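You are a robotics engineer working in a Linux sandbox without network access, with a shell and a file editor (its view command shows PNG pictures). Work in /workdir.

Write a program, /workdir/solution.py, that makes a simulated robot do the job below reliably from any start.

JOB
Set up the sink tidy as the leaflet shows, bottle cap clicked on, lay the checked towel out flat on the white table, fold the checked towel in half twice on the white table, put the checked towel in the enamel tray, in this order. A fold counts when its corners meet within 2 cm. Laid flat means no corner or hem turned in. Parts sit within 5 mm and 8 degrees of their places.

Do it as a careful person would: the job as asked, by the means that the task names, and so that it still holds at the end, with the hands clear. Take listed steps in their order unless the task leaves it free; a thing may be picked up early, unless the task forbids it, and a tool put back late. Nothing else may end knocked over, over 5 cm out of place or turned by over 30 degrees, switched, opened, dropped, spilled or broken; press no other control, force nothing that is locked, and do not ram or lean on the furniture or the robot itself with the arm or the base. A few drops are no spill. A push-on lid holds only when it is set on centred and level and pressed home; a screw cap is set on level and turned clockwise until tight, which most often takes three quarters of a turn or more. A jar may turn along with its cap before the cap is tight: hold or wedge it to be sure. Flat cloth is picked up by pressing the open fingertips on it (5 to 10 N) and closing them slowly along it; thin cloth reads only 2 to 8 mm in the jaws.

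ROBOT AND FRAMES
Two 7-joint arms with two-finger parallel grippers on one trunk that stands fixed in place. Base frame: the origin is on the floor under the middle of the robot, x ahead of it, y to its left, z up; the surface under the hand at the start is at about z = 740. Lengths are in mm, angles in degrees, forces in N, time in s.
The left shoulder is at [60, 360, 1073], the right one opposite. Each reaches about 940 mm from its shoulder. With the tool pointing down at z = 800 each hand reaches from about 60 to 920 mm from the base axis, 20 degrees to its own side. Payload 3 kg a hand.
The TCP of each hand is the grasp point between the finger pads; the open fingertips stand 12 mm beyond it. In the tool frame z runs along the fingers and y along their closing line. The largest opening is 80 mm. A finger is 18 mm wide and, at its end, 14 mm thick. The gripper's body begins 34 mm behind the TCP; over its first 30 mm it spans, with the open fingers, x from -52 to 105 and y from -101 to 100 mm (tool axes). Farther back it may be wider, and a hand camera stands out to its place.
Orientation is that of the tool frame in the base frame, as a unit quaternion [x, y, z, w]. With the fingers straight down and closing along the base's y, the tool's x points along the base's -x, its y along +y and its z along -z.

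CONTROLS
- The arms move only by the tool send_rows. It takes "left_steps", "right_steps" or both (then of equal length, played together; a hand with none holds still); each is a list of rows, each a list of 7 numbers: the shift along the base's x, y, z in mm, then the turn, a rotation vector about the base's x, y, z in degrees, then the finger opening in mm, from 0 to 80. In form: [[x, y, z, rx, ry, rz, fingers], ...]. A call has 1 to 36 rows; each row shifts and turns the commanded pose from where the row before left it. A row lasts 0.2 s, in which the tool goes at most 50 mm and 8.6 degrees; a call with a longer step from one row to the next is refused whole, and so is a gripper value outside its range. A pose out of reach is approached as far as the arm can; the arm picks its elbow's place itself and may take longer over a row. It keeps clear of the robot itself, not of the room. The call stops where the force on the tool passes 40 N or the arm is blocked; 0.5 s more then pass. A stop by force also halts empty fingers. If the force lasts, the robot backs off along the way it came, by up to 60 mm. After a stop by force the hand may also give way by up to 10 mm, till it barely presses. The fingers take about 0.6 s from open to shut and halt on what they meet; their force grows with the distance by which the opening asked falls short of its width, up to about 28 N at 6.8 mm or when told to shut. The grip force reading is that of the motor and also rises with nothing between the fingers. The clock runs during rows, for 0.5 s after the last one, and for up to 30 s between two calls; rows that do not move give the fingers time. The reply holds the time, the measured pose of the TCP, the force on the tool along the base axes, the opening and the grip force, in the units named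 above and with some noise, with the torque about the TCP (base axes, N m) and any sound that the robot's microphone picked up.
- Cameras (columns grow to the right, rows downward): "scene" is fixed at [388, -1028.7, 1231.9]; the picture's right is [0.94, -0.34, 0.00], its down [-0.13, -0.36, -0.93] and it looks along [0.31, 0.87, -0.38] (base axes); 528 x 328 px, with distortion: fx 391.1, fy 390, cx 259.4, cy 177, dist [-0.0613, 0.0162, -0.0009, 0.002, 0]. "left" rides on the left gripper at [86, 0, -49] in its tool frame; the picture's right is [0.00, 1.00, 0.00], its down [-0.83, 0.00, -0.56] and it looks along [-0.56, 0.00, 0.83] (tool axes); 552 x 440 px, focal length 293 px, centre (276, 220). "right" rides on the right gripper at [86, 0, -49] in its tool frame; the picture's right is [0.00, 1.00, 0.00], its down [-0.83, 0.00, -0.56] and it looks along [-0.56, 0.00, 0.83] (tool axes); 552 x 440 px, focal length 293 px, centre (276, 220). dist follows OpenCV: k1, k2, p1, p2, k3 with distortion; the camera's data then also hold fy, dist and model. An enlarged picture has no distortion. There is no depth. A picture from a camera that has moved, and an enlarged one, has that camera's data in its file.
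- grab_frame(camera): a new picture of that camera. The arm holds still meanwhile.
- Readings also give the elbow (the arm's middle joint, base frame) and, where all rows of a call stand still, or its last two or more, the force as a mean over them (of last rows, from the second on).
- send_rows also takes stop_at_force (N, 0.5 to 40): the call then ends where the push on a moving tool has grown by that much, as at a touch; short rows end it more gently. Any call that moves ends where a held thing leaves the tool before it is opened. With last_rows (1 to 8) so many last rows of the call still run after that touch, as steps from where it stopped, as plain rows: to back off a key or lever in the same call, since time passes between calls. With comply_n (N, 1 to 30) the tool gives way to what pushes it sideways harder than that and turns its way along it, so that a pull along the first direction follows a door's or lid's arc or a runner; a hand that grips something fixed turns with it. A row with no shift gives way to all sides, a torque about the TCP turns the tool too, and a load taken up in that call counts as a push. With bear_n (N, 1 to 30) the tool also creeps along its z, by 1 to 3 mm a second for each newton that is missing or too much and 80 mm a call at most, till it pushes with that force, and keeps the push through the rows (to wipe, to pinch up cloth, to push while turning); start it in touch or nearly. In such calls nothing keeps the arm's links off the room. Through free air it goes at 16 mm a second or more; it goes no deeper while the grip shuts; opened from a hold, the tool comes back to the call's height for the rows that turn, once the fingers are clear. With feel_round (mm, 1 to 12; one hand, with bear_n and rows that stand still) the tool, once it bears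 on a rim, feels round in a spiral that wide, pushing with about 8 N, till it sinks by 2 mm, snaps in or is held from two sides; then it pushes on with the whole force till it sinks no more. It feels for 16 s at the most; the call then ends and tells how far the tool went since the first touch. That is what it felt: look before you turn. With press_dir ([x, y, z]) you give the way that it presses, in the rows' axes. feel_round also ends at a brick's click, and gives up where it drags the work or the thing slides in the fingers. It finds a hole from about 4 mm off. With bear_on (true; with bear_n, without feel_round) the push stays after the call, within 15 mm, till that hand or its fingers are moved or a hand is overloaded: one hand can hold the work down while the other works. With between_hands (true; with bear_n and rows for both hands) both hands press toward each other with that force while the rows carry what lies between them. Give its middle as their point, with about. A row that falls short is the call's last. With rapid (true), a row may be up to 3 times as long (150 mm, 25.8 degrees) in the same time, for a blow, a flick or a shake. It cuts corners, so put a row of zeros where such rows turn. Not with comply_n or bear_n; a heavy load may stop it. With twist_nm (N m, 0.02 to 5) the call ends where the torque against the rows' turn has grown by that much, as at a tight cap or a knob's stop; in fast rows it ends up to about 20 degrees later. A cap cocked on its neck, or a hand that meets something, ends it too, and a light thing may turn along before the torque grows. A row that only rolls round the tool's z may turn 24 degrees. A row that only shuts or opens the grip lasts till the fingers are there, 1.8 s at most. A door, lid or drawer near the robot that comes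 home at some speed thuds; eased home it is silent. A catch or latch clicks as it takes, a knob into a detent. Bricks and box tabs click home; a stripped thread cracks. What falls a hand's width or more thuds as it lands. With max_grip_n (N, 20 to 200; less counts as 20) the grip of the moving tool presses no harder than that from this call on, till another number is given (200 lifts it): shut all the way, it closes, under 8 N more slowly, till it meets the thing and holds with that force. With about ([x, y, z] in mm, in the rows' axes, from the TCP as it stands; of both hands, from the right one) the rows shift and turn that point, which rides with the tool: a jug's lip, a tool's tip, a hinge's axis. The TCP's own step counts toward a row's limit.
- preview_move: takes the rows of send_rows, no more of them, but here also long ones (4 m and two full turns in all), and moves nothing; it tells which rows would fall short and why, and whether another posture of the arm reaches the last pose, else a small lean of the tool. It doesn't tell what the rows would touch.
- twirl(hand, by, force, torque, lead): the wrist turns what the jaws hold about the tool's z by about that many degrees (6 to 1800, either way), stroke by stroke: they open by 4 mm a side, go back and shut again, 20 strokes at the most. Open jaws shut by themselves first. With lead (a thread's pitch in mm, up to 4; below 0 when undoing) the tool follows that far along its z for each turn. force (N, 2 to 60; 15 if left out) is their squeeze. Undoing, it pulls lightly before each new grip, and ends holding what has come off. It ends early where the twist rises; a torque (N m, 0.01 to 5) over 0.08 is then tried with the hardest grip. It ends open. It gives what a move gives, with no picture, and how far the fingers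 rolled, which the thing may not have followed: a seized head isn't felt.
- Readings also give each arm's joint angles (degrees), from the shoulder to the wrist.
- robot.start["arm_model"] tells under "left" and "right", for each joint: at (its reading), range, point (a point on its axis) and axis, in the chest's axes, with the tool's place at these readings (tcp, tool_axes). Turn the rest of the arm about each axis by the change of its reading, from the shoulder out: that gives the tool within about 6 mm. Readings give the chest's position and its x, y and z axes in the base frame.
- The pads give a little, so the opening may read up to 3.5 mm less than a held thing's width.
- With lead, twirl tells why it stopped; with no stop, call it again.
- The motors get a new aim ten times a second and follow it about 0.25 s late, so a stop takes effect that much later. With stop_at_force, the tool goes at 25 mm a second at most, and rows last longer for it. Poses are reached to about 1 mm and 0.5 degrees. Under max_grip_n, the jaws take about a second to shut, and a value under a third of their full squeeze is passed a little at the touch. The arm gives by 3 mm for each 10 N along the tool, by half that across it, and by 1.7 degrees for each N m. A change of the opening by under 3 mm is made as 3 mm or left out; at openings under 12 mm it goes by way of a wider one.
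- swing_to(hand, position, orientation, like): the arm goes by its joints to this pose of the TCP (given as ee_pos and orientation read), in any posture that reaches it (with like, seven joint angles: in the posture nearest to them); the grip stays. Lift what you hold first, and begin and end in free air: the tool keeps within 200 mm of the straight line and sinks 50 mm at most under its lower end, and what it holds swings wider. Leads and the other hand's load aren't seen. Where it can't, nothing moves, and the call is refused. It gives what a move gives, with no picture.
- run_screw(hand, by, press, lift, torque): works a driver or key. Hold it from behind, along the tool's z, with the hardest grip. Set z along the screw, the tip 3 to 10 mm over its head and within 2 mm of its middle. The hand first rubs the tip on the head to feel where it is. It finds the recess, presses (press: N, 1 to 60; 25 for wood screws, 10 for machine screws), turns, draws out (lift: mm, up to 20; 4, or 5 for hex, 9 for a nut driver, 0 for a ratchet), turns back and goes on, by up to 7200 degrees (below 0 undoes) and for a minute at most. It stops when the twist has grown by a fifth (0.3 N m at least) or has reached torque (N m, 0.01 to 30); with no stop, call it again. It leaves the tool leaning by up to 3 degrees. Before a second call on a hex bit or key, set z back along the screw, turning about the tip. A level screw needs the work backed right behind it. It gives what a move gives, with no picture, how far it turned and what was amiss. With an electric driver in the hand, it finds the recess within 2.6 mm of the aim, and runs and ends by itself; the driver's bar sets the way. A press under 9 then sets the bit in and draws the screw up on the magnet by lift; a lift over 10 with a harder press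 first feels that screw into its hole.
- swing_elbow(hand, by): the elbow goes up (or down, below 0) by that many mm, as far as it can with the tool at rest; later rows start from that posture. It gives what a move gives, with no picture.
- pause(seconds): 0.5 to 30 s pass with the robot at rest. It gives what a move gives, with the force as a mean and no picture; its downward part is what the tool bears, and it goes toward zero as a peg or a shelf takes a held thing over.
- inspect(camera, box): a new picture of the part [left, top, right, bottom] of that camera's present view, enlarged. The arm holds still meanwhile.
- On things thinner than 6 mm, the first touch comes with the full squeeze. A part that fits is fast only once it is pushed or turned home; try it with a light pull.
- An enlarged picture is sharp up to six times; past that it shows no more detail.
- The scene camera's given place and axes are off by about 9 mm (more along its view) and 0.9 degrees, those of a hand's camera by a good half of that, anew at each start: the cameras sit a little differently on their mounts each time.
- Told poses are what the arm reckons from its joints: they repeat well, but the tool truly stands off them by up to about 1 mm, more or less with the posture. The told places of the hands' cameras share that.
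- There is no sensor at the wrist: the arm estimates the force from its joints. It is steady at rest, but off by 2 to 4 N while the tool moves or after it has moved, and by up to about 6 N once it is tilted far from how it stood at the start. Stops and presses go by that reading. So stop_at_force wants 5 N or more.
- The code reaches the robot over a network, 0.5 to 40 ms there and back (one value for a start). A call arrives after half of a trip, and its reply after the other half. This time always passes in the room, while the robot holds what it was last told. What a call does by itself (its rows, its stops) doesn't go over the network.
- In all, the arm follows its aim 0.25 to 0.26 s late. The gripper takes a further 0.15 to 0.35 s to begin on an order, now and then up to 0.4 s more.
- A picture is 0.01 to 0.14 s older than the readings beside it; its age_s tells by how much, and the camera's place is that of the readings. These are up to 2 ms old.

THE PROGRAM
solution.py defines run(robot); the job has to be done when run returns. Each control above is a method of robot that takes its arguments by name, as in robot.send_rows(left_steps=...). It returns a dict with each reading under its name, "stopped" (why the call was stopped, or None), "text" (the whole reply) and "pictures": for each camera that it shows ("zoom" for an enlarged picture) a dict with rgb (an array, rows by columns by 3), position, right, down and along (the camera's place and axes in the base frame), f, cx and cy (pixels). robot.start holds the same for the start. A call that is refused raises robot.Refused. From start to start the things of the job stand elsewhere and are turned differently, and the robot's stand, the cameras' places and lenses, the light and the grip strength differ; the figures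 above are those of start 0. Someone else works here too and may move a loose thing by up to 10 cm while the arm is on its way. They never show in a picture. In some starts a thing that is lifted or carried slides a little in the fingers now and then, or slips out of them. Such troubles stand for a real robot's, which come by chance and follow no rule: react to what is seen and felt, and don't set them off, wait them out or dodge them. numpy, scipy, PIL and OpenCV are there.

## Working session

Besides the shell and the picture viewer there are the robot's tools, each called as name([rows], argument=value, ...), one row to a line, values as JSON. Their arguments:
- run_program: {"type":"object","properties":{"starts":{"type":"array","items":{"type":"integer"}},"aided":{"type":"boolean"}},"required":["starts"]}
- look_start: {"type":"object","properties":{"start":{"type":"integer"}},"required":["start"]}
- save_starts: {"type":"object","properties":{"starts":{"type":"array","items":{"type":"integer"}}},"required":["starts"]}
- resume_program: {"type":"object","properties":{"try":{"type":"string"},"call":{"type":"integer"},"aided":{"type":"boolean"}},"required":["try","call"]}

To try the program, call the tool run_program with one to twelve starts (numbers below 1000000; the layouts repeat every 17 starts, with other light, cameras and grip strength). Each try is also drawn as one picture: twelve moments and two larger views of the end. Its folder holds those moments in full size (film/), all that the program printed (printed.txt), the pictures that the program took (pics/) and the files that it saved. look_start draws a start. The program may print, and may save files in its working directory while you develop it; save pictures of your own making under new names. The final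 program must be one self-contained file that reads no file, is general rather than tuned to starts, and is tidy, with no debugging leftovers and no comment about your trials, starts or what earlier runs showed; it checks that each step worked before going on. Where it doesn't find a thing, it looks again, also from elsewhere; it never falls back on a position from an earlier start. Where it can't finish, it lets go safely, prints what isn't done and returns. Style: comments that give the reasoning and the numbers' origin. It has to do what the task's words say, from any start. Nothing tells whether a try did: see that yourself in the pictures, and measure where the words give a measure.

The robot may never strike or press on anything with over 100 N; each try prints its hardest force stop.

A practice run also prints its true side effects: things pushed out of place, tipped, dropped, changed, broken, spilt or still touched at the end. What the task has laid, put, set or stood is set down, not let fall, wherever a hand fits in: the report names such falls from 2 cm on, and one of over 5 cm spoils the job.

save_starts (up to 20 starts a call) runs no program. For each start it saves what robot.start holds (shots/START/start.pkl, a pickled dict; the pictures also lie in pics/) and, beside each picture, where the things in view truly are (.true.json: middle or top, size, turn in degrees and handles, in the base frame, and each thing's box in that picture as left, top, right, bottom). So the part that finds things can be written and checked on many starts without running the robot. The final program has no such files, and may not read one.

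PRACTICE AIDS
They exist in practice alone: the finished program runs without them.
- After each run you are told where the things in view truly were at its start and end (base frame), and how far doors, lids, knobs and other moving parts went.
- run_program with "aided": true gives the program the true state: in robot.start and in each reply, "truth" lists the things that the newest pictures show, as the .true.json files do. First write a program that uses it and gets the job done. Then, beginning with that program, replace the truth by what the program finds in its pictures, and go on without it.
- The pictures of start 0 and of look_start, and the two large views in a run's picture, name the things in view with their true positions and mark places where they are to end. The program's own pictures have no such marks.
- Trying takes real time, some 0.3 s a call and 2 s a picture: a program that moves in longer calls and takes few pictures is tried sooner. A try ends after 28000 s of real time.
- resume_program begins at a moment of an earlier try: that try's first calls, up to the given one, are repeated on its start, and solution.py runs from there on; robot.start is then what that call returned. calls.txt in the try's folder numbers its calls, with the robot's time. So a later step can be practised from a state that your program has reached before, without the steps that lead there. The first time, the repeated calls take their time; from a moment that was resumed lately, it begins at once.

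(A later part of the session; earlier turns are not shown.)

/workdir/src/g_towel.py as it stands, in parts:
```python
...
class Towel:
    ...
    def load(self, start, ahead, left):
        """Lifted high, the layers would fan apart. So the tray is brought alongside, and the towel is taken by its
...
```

```bash
cd /workdir; cat src/z_dbg.py; echo ------; cat dev/mk.sh dev/ed.py dev/res.sh; echo ------; cat dev/u3.py dev/u4.py dev/v2.py; echo -----; cat dev/lib.py dev/pk.py; ls runs; ls runs/052* | head -40
```

```text
import pickle
NAMES = {'tidy': 'sink tidy', 'sponge': 'dish sponge', 'cup': 'brush cup', 'brush': 'pot brush', 'bottle': 'soap bottle', 'cap': 'bottle cap', 'tray': 'enamel tray', 'leaflet': 'sink tidy leaflet'}
def log(*a):
    with open('log.txt', 'a') as f: print(*a, file=f)
class Dbg:
    n = 0
TRUTH = {}; W = {}
def keep(rig, picture, name):
    Dbg.n += 1
    truth(rig)
    if name: pickle.dump({'pic': picture, 'truth': rig.state.get('truth'), 'state': {k: v for k, v in rig.state.items() if k not in ('pictures', 'arm_model')}}, open(f'{Dbg.n:03d}_{name}.pkl', 'wb'))
def snap(rig, cam, name=''):
    keep(rig, rig.call('grab_frame', camera=cam)['pictures'][cam], name)
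def truth(rig):
    TRUTH.update({t['name']: t for t in rig.state.get('truth') or []})
    for k, n in NAMES.items():
        if n in TRUTH:
            t = TRUTH[n]; p = np.array([*t['centre'][:2], t['foot_top_z'][0], t['yaw'], 0, 0], float)
            if k == 'leaflet': p[:2] -= 96 * heading(p[3] + 90)
            W[k] = p
    return TRUTH
def tw(rig, tag=''):
    t = truth(rig).get('checked towel')
    if not t: log(f"  [{rig.state['time_s']:.0f}] {tag}"); return None
    c = np.array(t['own_corners'])
    log(f"  [{rig.state['time_s']:.0f}] towel {tag}", c.round().astype(int).tolist(), t['top_z'], t['lies_open'], 'sides', sides(c), 'spread', spread4(c), 'w', rig.width('left'), rig.width('right'))
    return c
def sides(t): return [round(np.linalg.norm(t[i] - t[i - 1])) for i in (1, 2, 3, 0)]
def spread4(t): return round(max(np.linalg.norm(a - b) for a in t for b in t))
def T(self, tag, cam='left'):
    if TRUTH: snap(self.rig, cam, tag); tw(self.rig, tag)
def report(self, tag):
    t = tw(self.rig, tag); c = self.cloth
    if c.area: log('   cloth', c.area, len(c.squares), c.whole, c.size.round(), round(c.turn), [c.corner(*s).astype(int).tolist() for s in ((-1, -1), (1, -1), (1, 1), (-1, 1))])
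    if t is None: return
    if tag == 'smooth': print('flat', sides(t), TRUTH['checked towel']['top_z'], end='; ')
    if tag == 'fold1': print('F1', (t[1] - t[0])[:2].astype(int), (t[2] - t[3])[:2].astype(int), end='; ')
    if tag in ('fold2', 'loaded', 'end'): print(tag, spread4(t), (t - t[1])[[0, 2, 3], :2].astype(int).tolist(), end='; ')
def tray_truth(self):
    if TRUTH: snap(self.rig, 'left'); log('   tray', W['tray'].round().tolist(), self.room.things['tray'].round().tolist())
def say(rig, tag, hands=HANDS):
    log(f"[{rig.state['time_s']:.0f}] {tag}:", '; '.join(f"{h[0]} p={rig.measured(h)[:3].round(1).tolist()} F={rig.force(h).tolist()} w={rig.width(h)}" for h in hands))
def errors(room, *names):
    log('   err', *[f"{n} {np.r_[(to_base(p, middle_of(n))[:2] - (TRUTH[NAMES[n]]['centre'][:2] if n != 'leaflet' else W[n][:2])), wrap(p[3] - W[n][3], 0, 180 if n == 'tray' else 360) if n not in ('cup', 'cap', 'brush') else 0].round(1).tolist()}" + (f" rest {p[4:]} true {TRUTH[NAMES[n]]['tilt']}" if p[4:].any() or TRUTH[NAMES[n]]['tilt'] > 5 else '') for n, p in room.things.items() if n in W and (not names or n in names)])
def seated(rig, name):
    if name not in W: return ''
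    return 'true', (to_own(W['tidy'], W[name][:3]) - SEATS[name]).round(1).tolist(), round(wrap(W[name][3] - W['tidy'][3])), TRUTH[NAMES[name]]['tilt']
------
#!/bin/bash
cd /workdir; F=""; for a in "$@"; do F="$F dev/$a.py"; done; cat src/[a-y]*.py src/z_dbg.py $F > solution.py; python3 -m py_compile solution.py; date
def sub(f, a, b):
    s = open(f).read(); assert s.count(a) == 1, (f, a, s.count(a)); open(f, 'w').write(s.replace(a, b))
def between(f, a, b, new):
    s = open(f).read(); i = s.index(a); j = s.index(b, i) if b else len(s); open(f, 'w').write(s[:i] + new + s[j:])
#!/bin/sh
grep -E "STOP|SHORT|refused" runs/$1_start*/log.txt | sed 's/runs.\(...\)_start//; s/.log.txt//' | cut -c1-${2:-170}
------
def fold2(self):
    rig = self.rig; start, ahead, left, length = self.strip(); flap = V['flap']; opening = flap + 8
    log('   strip', start, round(bearing(ahead), 1), length)
    at = lambda s, z, step, aside=0, r=0: {'left': leaned('left', pose(start + s * left + aside * ahead, z, bearing(ahead), 0, r)), 'step': step}
    spot = {'left': at(length - flap + opening / 2, 752, 0, V['lane'], -2)['left']}
    self.hover(spot, opening); self.bear(spot, 10, 1); rig.jaws_one_sided('left', 0, -left, 6); w = [rig.width('left')]; T(self, 'shut')
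    radius = (length - 2 * flap + V['more']) / 2
    self.carry(*[at(length - flap - radius * (1 - np.cos(k)), 752 + 16 * k / np.pi + 0.92 * radius * np.sin(k), 24, V['lane'] + V['aside'] * k / np.pi) for k in np.linspace(0, np.pi, 25)[1:]])
    T(self, 'placed'); w.append(rig.width('left'))
    rig.jaws_one_sided('left', 30, left, 10)
    if V['sweep']: rig.move(at(flap - 19, 763, 5, V['lane']), at(-25, 763, 10, V['lane']))
    rig.shift(['left'], (0, 0, 130), 30); T(self, 'opened'); rel(self, f"\n{flap} {V['lane']} sw{V['sweep']} m{V['method']} {w} opened")
    if V['method'] == 1:
        pin = {'left': pose(start + 232 * left, stacked(0), bearing(left) - 180, -15)}
        over = lambda s, z, step, a=0: {'right': pose(start + s * left + a * ahead, z, bearing(left), -15 * np.clip(s / 100, 0, 1)), 'step': step}
        self.hover({**pin, 'right': over(20, 0, 0)['right']}, 70); self.bear(pin, 7, 4)
        for a, b in ((0, 0), (-20, -35), (20, 35)):
            rig.move(over(90, 795, 30, a), over(90, V['low'], 12, a), over(-5, V['low'], 10, b), over(-10, 800, 15, b))
            T(self, 'stroked', 'right'); rel(self, '')
        self.rise(HANDS)
    else:
        for j, a in enumerate((0, -55, 50)):
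            spot = {'left': pose(start + (flap + 42) * left + a * ahead, 752, bearing(ahead), 0, -1.5)}
            if j: rig.grip['left'] = 0.0; rig.move({'left': at_height(spot['left'], 815)})
            else: self.hover(spot, 0)
            self.bear(spot, 5, 4); rig.jaws_one_sided('left', 80, left, 10); rig.shift(['left'], (0, 0, 50), 20); T(self, 'stroked'); rel(self, '')
        rig.shift(['left'], (0, 0, 80))
    self.overview(start + 128 * left, (230, 320), 4, tag='fold2')
    return start, ahead, left
def rel(self, tag):
    t = np.array(TRUTH['checked towel']['own_corners']); print(tag, (t - t[1])[2:].astype(int).tolist(), end=' ')
def begin(robot):
    room = Room(robot); rig = room.rig; truth(rig); far = []
    for l, r in ((pose((560, 360), 1150, 0, 20), pose((520, -340), 1150, 0, 20)), (pose((660, 300), 1130, 0, 12), pose((680, -340), 1130, 0, 12))):
        rig.move({'left': l, 'right': r}); room.look('right', 'survey'); far.append(room.look('left', 'survey'))
    room.things = {k: v.copy() for k, v in W.items()}; room.front = TRUTH['white table']['top'][0] - 365
    rig.move({'right': room.park['right']})
    views = orbit(room, 'left', W['tray'][:3] + [0, 0, 26], 330, 3, 'tray_orbit', spread=120)
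    fit('tray', W['tray'], views + far, room.others('tray'), (0, 1, 3), (16, 9, 4, 2.5, 2, 2), room.mount['left']); log('mount', room.mount['left'].round(2))
    return room, TIDYX.index(int(W['tidy'][0]))
def run(robot):
    room, s = begin(robot); k = ORDER.index(s)
    V.update(flap=(50, 40)[k % 2], sweep=k // 2 % 2, method=1 + k // 6, lane=-8, low=760, high=(812, 800)[k // 3 % 2], gap=55, aside=-4, tube=(46, 56)); log(V)
    try:
        towel = Towel(room); home = room.things['tray'].copy(); log('line', towel.line, 'front', room.front)
        towel.make_room()
        towel.overview(np.array(TRUTH['checked towel']['corners']).mean(0)[:2], (420, 330), tag='pleated')
        towel.draw_near(); towel.draw_out(); towel.spread(); towel.smooth(); print(towel.lies_flat(), end=' ')
        towel.fold_first()
        towel.load(*fold2(towel))
    except GiveUp as e: print('GAVE UP', e)
ORDER = [1, 2, 3, 4, 6, 7, 8, 9, 12, 13, 15, 16]
def run(robot):
    room, s = begin(robot); k = ORDER.index(s)
    V.update(plateau=140, more=1, high=806, gap=55, aside=-1, tube=(28, 40)); log(V)
    try:
        towel = Towel(room); home = room.things['tray'].copy(); log('line', towel.line, 'front', room.front)
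        towel.make_room()
        towel.overview(np.array(TRUTH['checked towel']['corners']).mean(0)[:2], (420, 330), tag='pleated')
        towel.lay_flat()
        towel.fold_first()
        s = towel.fold_second()
        towel.load(*s)
    except GiveUp as e: print('GAVE UP', e)
ORDER = [0, 2, 3, 4, 5, 6, 9, 10, 11, 12, 13, 16]
V = dict(plateau=140, more=1, high=806, gap=55, aside=-1, tube=(32, 44))
def run(robot):
    room = Room(robot); rig = room.rig; truth(rig)
    try:
        room.survey(); s = TIDYX.index(int(W['tidy'][0])); log('front', room.front, TRUTH['white table']['top'][0] - 365)
        V.update(hold=15, off=(0, 0, 2.2, 3)[s % 4], way=(0, 90, 180, 270)[s // 4 % 4]); log(V)
        Assembly(room).build(); say(rig, 'built')
        print([seated(rig, n)[1:] for n in SEATS])
    except GiveUp as e: print('GAVE UP', e)
TIDYX = [501, 646, 609, 547, 568, 578, 513, 502, 617, 607, 581, 556, 569, 422, 651, 461, 671]
-----
import glob,pickle,os,sys,time
for f in ['a_head']+[os.path.basename(g)[:-3] for g in sorted(glob.glob('/workdir/src/c*.py'))]:
    exec(compile(open(f'/workdir/src/{f}.py').read(),f,'exec'))
np.set_printoptions(precision=2,suppress=True,linewidth=170)
NAMES = {'tidy': 'sink tidy', 'sponge': 'dish sponge', 'cup': 'brush cup', 'brush': 'pot brush', 'bottle': 'soap bottle', 'cap': 'bottle cap', 'tray': 'enamel tray', 'leaflet': 'sink tidy leaflet'}
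def load(pat, mounts=None):
    out=[]
    for f in sorted(glob.glob(pat)):
        d=pickle.load(open(f,'rb')); s=d['state']
        h=min(HANDS,key=lambda h:np.linalg.norm(np.subtract(s[h+'_ee_pos'],d['pic']['position'])))
        v=View(d['pic'],s[h+'_grip_width'],mounts[h] if mounts else np.zeros(6)); v.hand=h; v.file=f; v.state=s; v.T={}; v.truth={t['name']:t for t in d['truth'] or []}
        for k,n in NAMES.items():
            t=v.truth.get(n)
            if t:
                p=np.array([*t['centre'][:2],t['foot_top_z'][0],t['yaw'],0,0],float)
                if k=='leaflet': p[:2]-=96*heading(p[3]+90)
                v.T[k]=p
        out.append(v)
    return out
def draw(v,name,place,others={},zoom=3,size=130):
    e=edges_of(name,to_own(place,v.eye)); P=to_base(place,e[:,:3]); sh=v.shows(P,{**{o:(a,2.0) for o,a in others.items()},name:(place,-0.8)})
    p=v.project(P); c=(p.min(0)+p.max(0))/2-size/2
    M=np.array([[zoom,0,-c[0]*zoom],[0,zoom,-c[1]*zoom]])
    im=cv2.warpAffine(np.ascontiguousarray((v.rgb*(0.6+0.4*v.free[...,None]))[:,:,::-1]).astype(np.uint8),M,(int(size*zoom),)*2,flags=cv2.INTER_CUBIC)
    for q,s in zip((p-c)*zoom,sh):
        if s: cv2.circle(im,tuple(np.round(q).astype(int)),1,(255,0,255),-1)
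    return im
def show(ims,cols):
    ims=list(ims)
    while len(ims)%cols: ims.append(ims[0]*0)
    cv2.imwrite('/workdir/tmp/a.png',np.vstack([np.hstack(ims[i:i+cols]) for i in range(0,len(ims),cols)]))
def mounts_of(run):
    f=run+'/mounts.npy'
    if os.path.exists(f): return dict(zip(HANDS,np.load(f)))
    M={}
    for h,n in (('left','tray'),('right','tidy')):
        V=load(f'{run}/*_{n}_orbit.pkl'); M[h]=np.zeros(6)
        if not V: continue
        T={}; [T.update(v.T) for v in V]
        t0=time.process_time()
        p,q=fit(n,T[n]+[2,-2,0,1,0,0],V,{k:T[k] for k in T if k!=n},(0,1,3),(16,9,4,2.5,2,2),M[h])
        print(run,n,len(V),'err',(p-T[n])[[0,1,3]],'q',round(q,2),'mount',M[h],round(time.process_time()-t0,1))
    np.save(f,[M[h] for h in HANDS]); return M
import sys,glob,pickle,cv2,numpy as np,os
# usage: pk.py cols scale glob...
cols=int(sys.argv[1]); sc=float(sys.argv[2]); ims=[]
for g in sys.argv[3:]:
  for f in sorted(glob.glob(g)):
    im=pickle.load(open(f,'rb'))['pic']['rgb'][:,:,::-1] if f.endswith('pkl') else cv2.imread(f)
    c=np.zeros((440,552,3),np.uint8); h,w=min(440,im.shape[0]),min(552,im.shape[1]); c[:h,:w]=im[:h,:w]
    c=cv2.resize(c,None,fx=sc,fy=sc,interpolation=cv2.INTER_AREA if sc<1 else cv2.INTER_CUBIC)
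    cv2.putText(c,f.split('/')[1][4:]+' '+os.path.basename(f)[:-4],(5,14),0,0.45,(0,255,255),1); ims.append(c)
while len(ims)%cols: ims.append(ims[0]*0)
cv2.imwrite('tmp/a.png',np.vstack([np.hstack(ims[i:i+cols]) for i in range(0,len(ims),cols)]))
002_start1
003_start0
004_start0
005_start3
006_start3
007_start3
008_start3
009_start3
010_start6
011_start6
012_start6
013_start10
013_start13
013_start9
014_start0
014_start1
014_start10
014_start13
014_start3
014_start6
014_start9
015_start0
015_start12
015_start13
015_start16
015_start5
015_start6
015_start7
015_start9
016_start13
017_start0
017_start10
017_start13
017_start14
017_start2
017_start5
018_start0
019_start1
019_start11
019_start12
019_start13
019_start15
019_start16
019_start3
019_start4
019_start6
019_start7
019_start8
019_start9
020_start1
020_start12
020_start13
020_start15
020_start4
020_start7
021_start1
021_start12
021_start13
021_start15
021_start4
021_start7
022_start0
022_start1
022_start12
022_start13
022_start15
022_start3
022_start4
022_start7
023_start1
023_start12
023_start13
023_start15
023_start4
023_start7
024_start0
024_start12
024_start13
024_start15
024_start4
024_start6
024_start7
024_start9
025_start0
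025_start1
025_start12
025_start13
025_start15
025_start4
025_start7
025_start9
026_start0
026_start1
026_start12
026_start13
026_start15
026_start4
026_start7
026_start9
027_start13
028_start13
029_start13
030_start0
030_start1
030_start12
030_start13
030_start15
030_start4
030_start7
030_start9
031_start3
032_start0
032_start1
032_start12
032_start13
032_start15
032_start4
032_start6
032_start7
032_start9
033_start12
034_start0
034_start1
034_start10
034_start12
034_start13
034_start15
034_start3
034_start4
034_start6
034_start7
034_start8
034_start9
035_start12
036_start12
037_start12
038_start12
039_start12
040_start7
041_start7
042_start7
043_start7
044_start7
045_start0
045_start1
045_start10
045_start11
045_start13
045_start15
045_start16
045_start2
045_start3
045_start6
045_start8
045_start9
046_start0
046_start1
046_start10
046_start11
046_start13
046_start14
046_start16
046_start4
046_start5
046_start7
046_start8
046_start9
047_start1
047_start12
047_start13
047_start15
047_start16
047_start2
047_start3
047_start4
047_start6
047_start7
047_start8
047_start9
048_start0
048_start1
048_start10
048_start11
048_start13
048_start14
048_start16
048_start2
048_start4
048_start5
048_start6
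048_start9
049_start0
049_start1
049_start11
049_start12
049_start14
049_start15
049_start16
049_start3
049_start5
049_start6
049_start7
049_start8
050_start0
050_start10
050_start11
050_start12
050_start13
050_start16
050_start2
050_start3
050_start4
050_start5
050_start6
050_start9
051_start17
051_start18
051_start19
051_start20
051_start21
051_start22
051_start23
051_start24
051_start25
051_start26
051_start27
051_start28
052_start29
052_start30
052_start31
052_start32
052_start33
052_start34
052_start35
052_start36
052_start37
052_start38
052_start39
052_start40
runs/052_start29:
001_survey.pkl
002_survey.pkl
003_survey.pkl
004_survey.pkl
005_survey.pkl
006_survey.pkl
007_survey.pkl
008_survey.pkl
009_tidy_orbit.pkl
010_tidy_orbit.pkl
011_tidy_orbit.pkl
012_tidy_orbit.pkl
013_tray_orbit.pkl
014_tray_orbit.pkl
015_tray_orbit.pkl
016_tray_orbit.pkl
017_sponge_hover.pkl
018_find.pkl
019_find.pkl
020_find.pkl
021_close.pkl
022_close.pkl
023_close.pkl
024_sponge_hover.pkl
025_sponge_over.pkl
026_sponge_done.pkl
027_cup_hover.pkl
028_cup_over.pkl
029_cup_done.pkl
030_brush_hover.pkl
031_brush_over.pkl
032_brush_done.pkl
033_label.pkl
034_label.pkl
035_label.pkl
036_label.pkl
037_find.pkl
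038_find.pkl
039_find.pkl
```

View /workdir/start0/pics/000_scene.png

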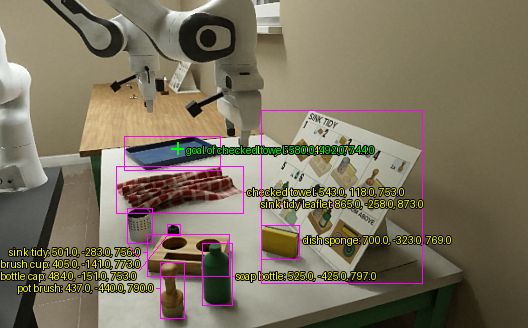

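```bash
cd /workdir; grep -h -i "heard" runs/052_start*/calls.txt runs/052_start*/printed.txt | head -5; ls runs/052_start30 | tail -8; head -5 runs/052_start30/calls.txt | cut -c1-200; for s in 29 30 31 32 33 34 35 36 37 38 39 40; do echo "== $s"; grep -E "confirm|pressed|lowered" runs/052_start$s/log.txt | awk '{printf "%s | ", $0}' | sed 's/  */ /g; s/confirm //g; s/lowered/L/g' | cut -c1-620; echo; done
```

```text
calls.txt
film
film.png
log.txt
mounts.npy
pics
printed.txt
solution.py
1 2.2 s send_rows
2 2.2 s grab_frame
3 2.3 s grab_frame
4 4.6 s send_rows
5 4.7 s grab_frame
== 29
 sponge [1.8, -3.8, -1.3] 0.46 0.75 | sponge [0.2, -0.1, -0.4] 0.61 0.63 | L 5.0 | cup [0.8, -0.9, 0.0] 0.82 0.48 | L -0.8 | brush [1.4, -1.4, 0.0] 0.94 0.73 | L 0.2 | bottle [-0.4, -1.0, 0.0] 0.98 0.57 | bottle [0.0, -0.3, 0.0] 0.94 0.6 | bottle [0.0, 0.1, 0.0] 0.89 0.51 | bottle [0.0, 0.1, 0.0] 0.91 0.57 | bottle [0.1, -0.2, 0.0] 0.96 0.62 | bottle [0.0, 0.1, 0.0] 0.89 0.48 | bottle [-0.1, -0.1, 0.0] 0.89 0.53 | bottle [-0.0, 0.1, 0.0] 0.91 0.57 | bottle [-0.2, -0.0, 0.0] 0.98 0.57 | bottle [-0.1, -0.0, 0.0] 0.96 0.6 | bottle [-0.0, 0.1, 0.0] 0.91 0.51 | bottle [-0.0, 0.1, 0.0] 0.91 0.57 | bottle [0.3, 0.1, 0.0

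== 30
 sponge [-1.4, -0.8, -0.7] 0.99 0.8 | L 1.0 | cup [-0.5, -0.2, 0.0] 0.76 0.46 | L -0.4 | brush [0.6, -1.6, 0.0] 0.84 0.71 | L 0.0 | bottle [-1.6, -2.0, 0.0] 0.89 0.55 | bottle [-0.3, 0.0, 0.0] 0.84 0.64 | bottle [0.3, 0.1, 0.0] 0.85 0.59 | bottle [0.4, -0.2, 0.0] 0.79 0.37 | L 0.6 | cap [0.8, -1.0, 0.0] 0.91 0.83 | L 1.6 | [152] pressed 862.0: r p=[410.1, -431.5, 861.1] F=[-1.8, -1.7, 0.8] w=28.9 | 

== 31
 sponge [0.8, 0.4, -1.2] 0.92 0.78 | L 1.1 | cup [0.9, -0.4, 0.0] 0.85 0.55 | L -0.1 | brush [1.0, -0.6, 0.0] 0.92 0.65 | L -0.8 | bottle [-0.0, 0.9, 0.0] 0.88 0.52 | bottle [0.0, 0.1, 0.0] 0.88 0.5 | bottle [0.2, 0.3, 0.0] 0.85 0.3 | L 0.1 | cap [0.5, -0.4, 0.0] 0.92 0.76 | L 14.1 | L 11.5 | 

== 32
 sponge [-0.8, 0.5, -0.1] 0.85 0.8 | L 0.3 | cup [0.4, -1.1, 0.0] 0.87 0.63 | L 25.2 | L -0.8 | brush [0.1, -0.4, 0.0] 0.93 0.67 | L -0.1 | bottle [-0.4, -0.1, 0.0] 0.93 0.56 | bottle [-0.0, 0.3, 0.0] 0.93 0.6 | bottle [0.0, -0.1, 0.0] 0.95 0.53 | bottle [0.1, -0.0, 0.0] 0.92 0.58 | bottle [0.6, 0.0, 0.0] 0.92 0.6 | bottle [-0.6, 0.1, 0.0] 0.93 0.52 | bottle [-0.1, 0.1, 0.0] 0.92 0.56 | bottle [0.0, 0.0, 0.0] 0.93 0.59 | bottle [0.1, 0.3, 0.0] 0.94 0.56 | bottle [-0.1, -0.1, 0.0] 0.94 0.6 | bottle [0.1, 0.0, 0.0] 0.92 0.53 | bottle [0.1, -0.0, 0.0] 0.92 0.58 | bottle [0.5, -0.3, 0.0] 0.93 0.6 | bottle [-0.6, 0.0,

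== 33
 sponge [0.4, -0.7, 0.2] 0.99 0.79 | L 3.9 | cup [2.2, -0.6, 0.0] 0.92 0.62 | L -0.5 | brush [1.4, 0.1, 0.0] 0.92 0.67 | L 0.1 | bottle [0.4, -0.3, 0.0] 0.97 0.56 | bottle [0.0, -0.2, 0.0] 0.97 0.63 | bottle [0.0, 0.1, 0.0] 0.96 0.56 | bottle [-0.0, -0.0, 0.0] 0.95 0.57 | bottle [0.0, 0.1, 0.0] 0.95 0.33 | L 0.5 | cap [0.6, -0.1, 0.0] 0.94 0.83 | L 1.1 | [160] pressed 862.0: r p=[687.9, -367.4, 861.8] F=[-7.9, -1.9, 25.6] w=28.4 | 

== 34
 sponge [-0.8, -0.6, -0.8] 0.96 0.82 | sponge [-0.1, 0.0, 0.1] 0.97 0.58 | 

== 35

== 36
 sponge [-0.4, 1.4, -0.6] 0.99 0.72 | 

== 37
 sponge [-0.4, -0.4, -1.1] 0.9 0.67 | L 24.4 | L 17.4 | 

== 38
 sponge [0.8, 0.6, -0.5] 1.0 0.77 | L -0.7 | cup [-0.1, -1.0, 0.0] 0.96 0.59 | L 0.0 | brush [-0.3, 1.1, 0.0] 0.93 0.68 | brush [-0.1, -0.0, 0.0] 0.95 0.71 | 

== 39
 sponge [0.4, -0.6, 2.5] 0.74 0.77 | L 2.3 | cup [2.7, -1.8, 0.0] 0.83 0.62 | L -0.2 | brush [1.8, -1.4, 0.0] 0.89 0.67 | L 0.1 | bottle [0.4, -1.2, 0.0] 0.93 0.49 | bottle [-0.2, 0.1, 0.0] 0.91 0.62 | bottle [0.0, 0.0, 0.0] 0.88 0.56 | bottle [-0.0, 0.0, 0.0] 0.87 0.56 | bottle [-0.4, 0.2, 0.0] 0.76 0.67 | L 1.3 | cap [2.1, 0.1, 0.0] 0.88 0.83 | L 1.5 | [157] pressed 862.0: r p=[544.4, -429.7, 857.5] F=[-1.7, -0.6, 20.0] w=29.0 | 

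== 40
 sponge [-0.7, -1.8, -1.5] 0.82 0.83 | L 26.3 | L 10.7 | cup [1.2, -1.1, 0.0] 0.81 0.59 | 
```

```bash
cd /workdir; cat > dev/x1.py <<'E'
import glob,pickle,numpy as np,sys
for run in sorted(glob.glob('runs/0[45]*_start*')):
    last={}; ev=[]
    for f in sorted(glob.glob(run+'/[0-9]*.pkl')):
        d=pickle.load(open(f,'rb'))
        for t in d['truth'] or []:
            if 'centre' not in t or 'towel' in t['name']: continue
            c=np.array(t['centre'][:2],float)
            if t['name'] in last:
                m=np.linalg.norm(c-last[t['name']])
                if m>8 and not ('tray' in t['name'] and int(run[5:8])<51) and not any(k in f for k in ('over','done')): ev.append((t['name'],round(m),f.split('/')[-1][:-4]))
            last[t['name']]=c
    if ev: print(run[5:],ev[:5])
E
python3 dev/x1.py; cat runs/052_start30/printed.txt | head -20; grep -n -B3 -A1 "pressed" runs/052_start3[039]/log.txt | cut -c1-170; grep -n "SEATED cap" runs/052_start3[039]/log.txt
```

```text
044_start7 [('brush cup', 22, '007_stroked')]
052_start31 [('bottle cap', 178, '033_find')]
052_start37 [('dish sponge', 211, '019_find')]
052_start38 [('pot brush', 43, '031_find')]
052_start40 [('sink tidy', 11, '022_find'), ('dish sponge', 10, '022_find'), ('brush cup', 208, '022_find')]
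[([0.4, -0.9, -0.0], 0, 0), ([0.8, 0.6, -0.0], -174, 0), ([1.8, 0.6, -0.0], -104, 0), ([0.9, -0.8, -0.0], -1, 0), ([0.9, -0.8, 1.0], -23, 0)]
runs/052_start30/log.txt-74-   held [0.0, -0.6, -0.1] 0.74 0.8 true [0.7, -0.3, -2.0] 2
runs/052_start30/log.txt-75-   tidy [ 0.8 -0.6  0.1] 0.86
runs/052_start30/log.txt-76-   lowered 1.6
runs/052_start30/log.txt:77:[152] pressed 862.0: r p=[410.1, -431.5, 861.1] F=[-1.8, -1.7, 0.8] w=28.9
runs/052_start30/log.txt-78-   SEATED cap [0.0, -0.2, 0.0] 0.9 ('true', [0.9, -0.8, 1.0], -23, 0)
--
runs/052_start33/log.txt-73-   held [0.5, 1.0, 0.8] 0.88 0.48 true [-0.4, 0.5, 1.0] 0
runs/052_start33/log.txt-74-   tidy [ 0.4  0.7 -0.2] 0.98
runs/052_start33/log.txt-75-   lowered 1.1
runs/052_start33/log.txt:76:[160] pressed 862.0: r p=[687.9, -367.4, 861.8] F=[-7.9, -1.9, 25.6] w=28.4
runs/052_start33/log.txt-77-   SEATED cap [0.3, 0.7, 0.0] 0.96 ('true', [0.4, 1.1, 1.0], -164, 0)
--
runs/052_start39/log.txt-76-   held [-0.7, -0.5, 1.1] 0.63 0.83 true [-0.9, 0.2, 0.0] 0
runs/052_start39/log.txt-77-   tidy [-0.1 -0.4 -0.3] 0.94
runs/052_start39/log.txt-78-   lowered 1.5
runs/052_start39/log.txt:79:[157] pressed 862.0: r p=[544.4, -429.7, 857.5] F=[-1.7, -0.6, 20.0] w=29.0
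runs/052_start39/log.txt-80-   SEATED cap [2.4, 0.6, 0.0] 0.83 ('true', [-0.9, -0.1, 1.0], -150, 0)
runs/052_start30/log.txt:78:   SEATED cap [0.0, -0.2, 0.0] 0.9 ('true', [0.9, -0.8, 1.0], -23, 0)
runs/052_start33/log.txt:77:   SEATED cap [0.3, 0.7, 0.0] 0.96 ('true', [0.4, 1.1, 1.0], -164, 0)
runs/052_start39/log.txt:80:   SEATED cap [2.4, 0.6, 0.0] 0.83 ('true', [-0.9, -0.1, 1.0], -150, 0)
```

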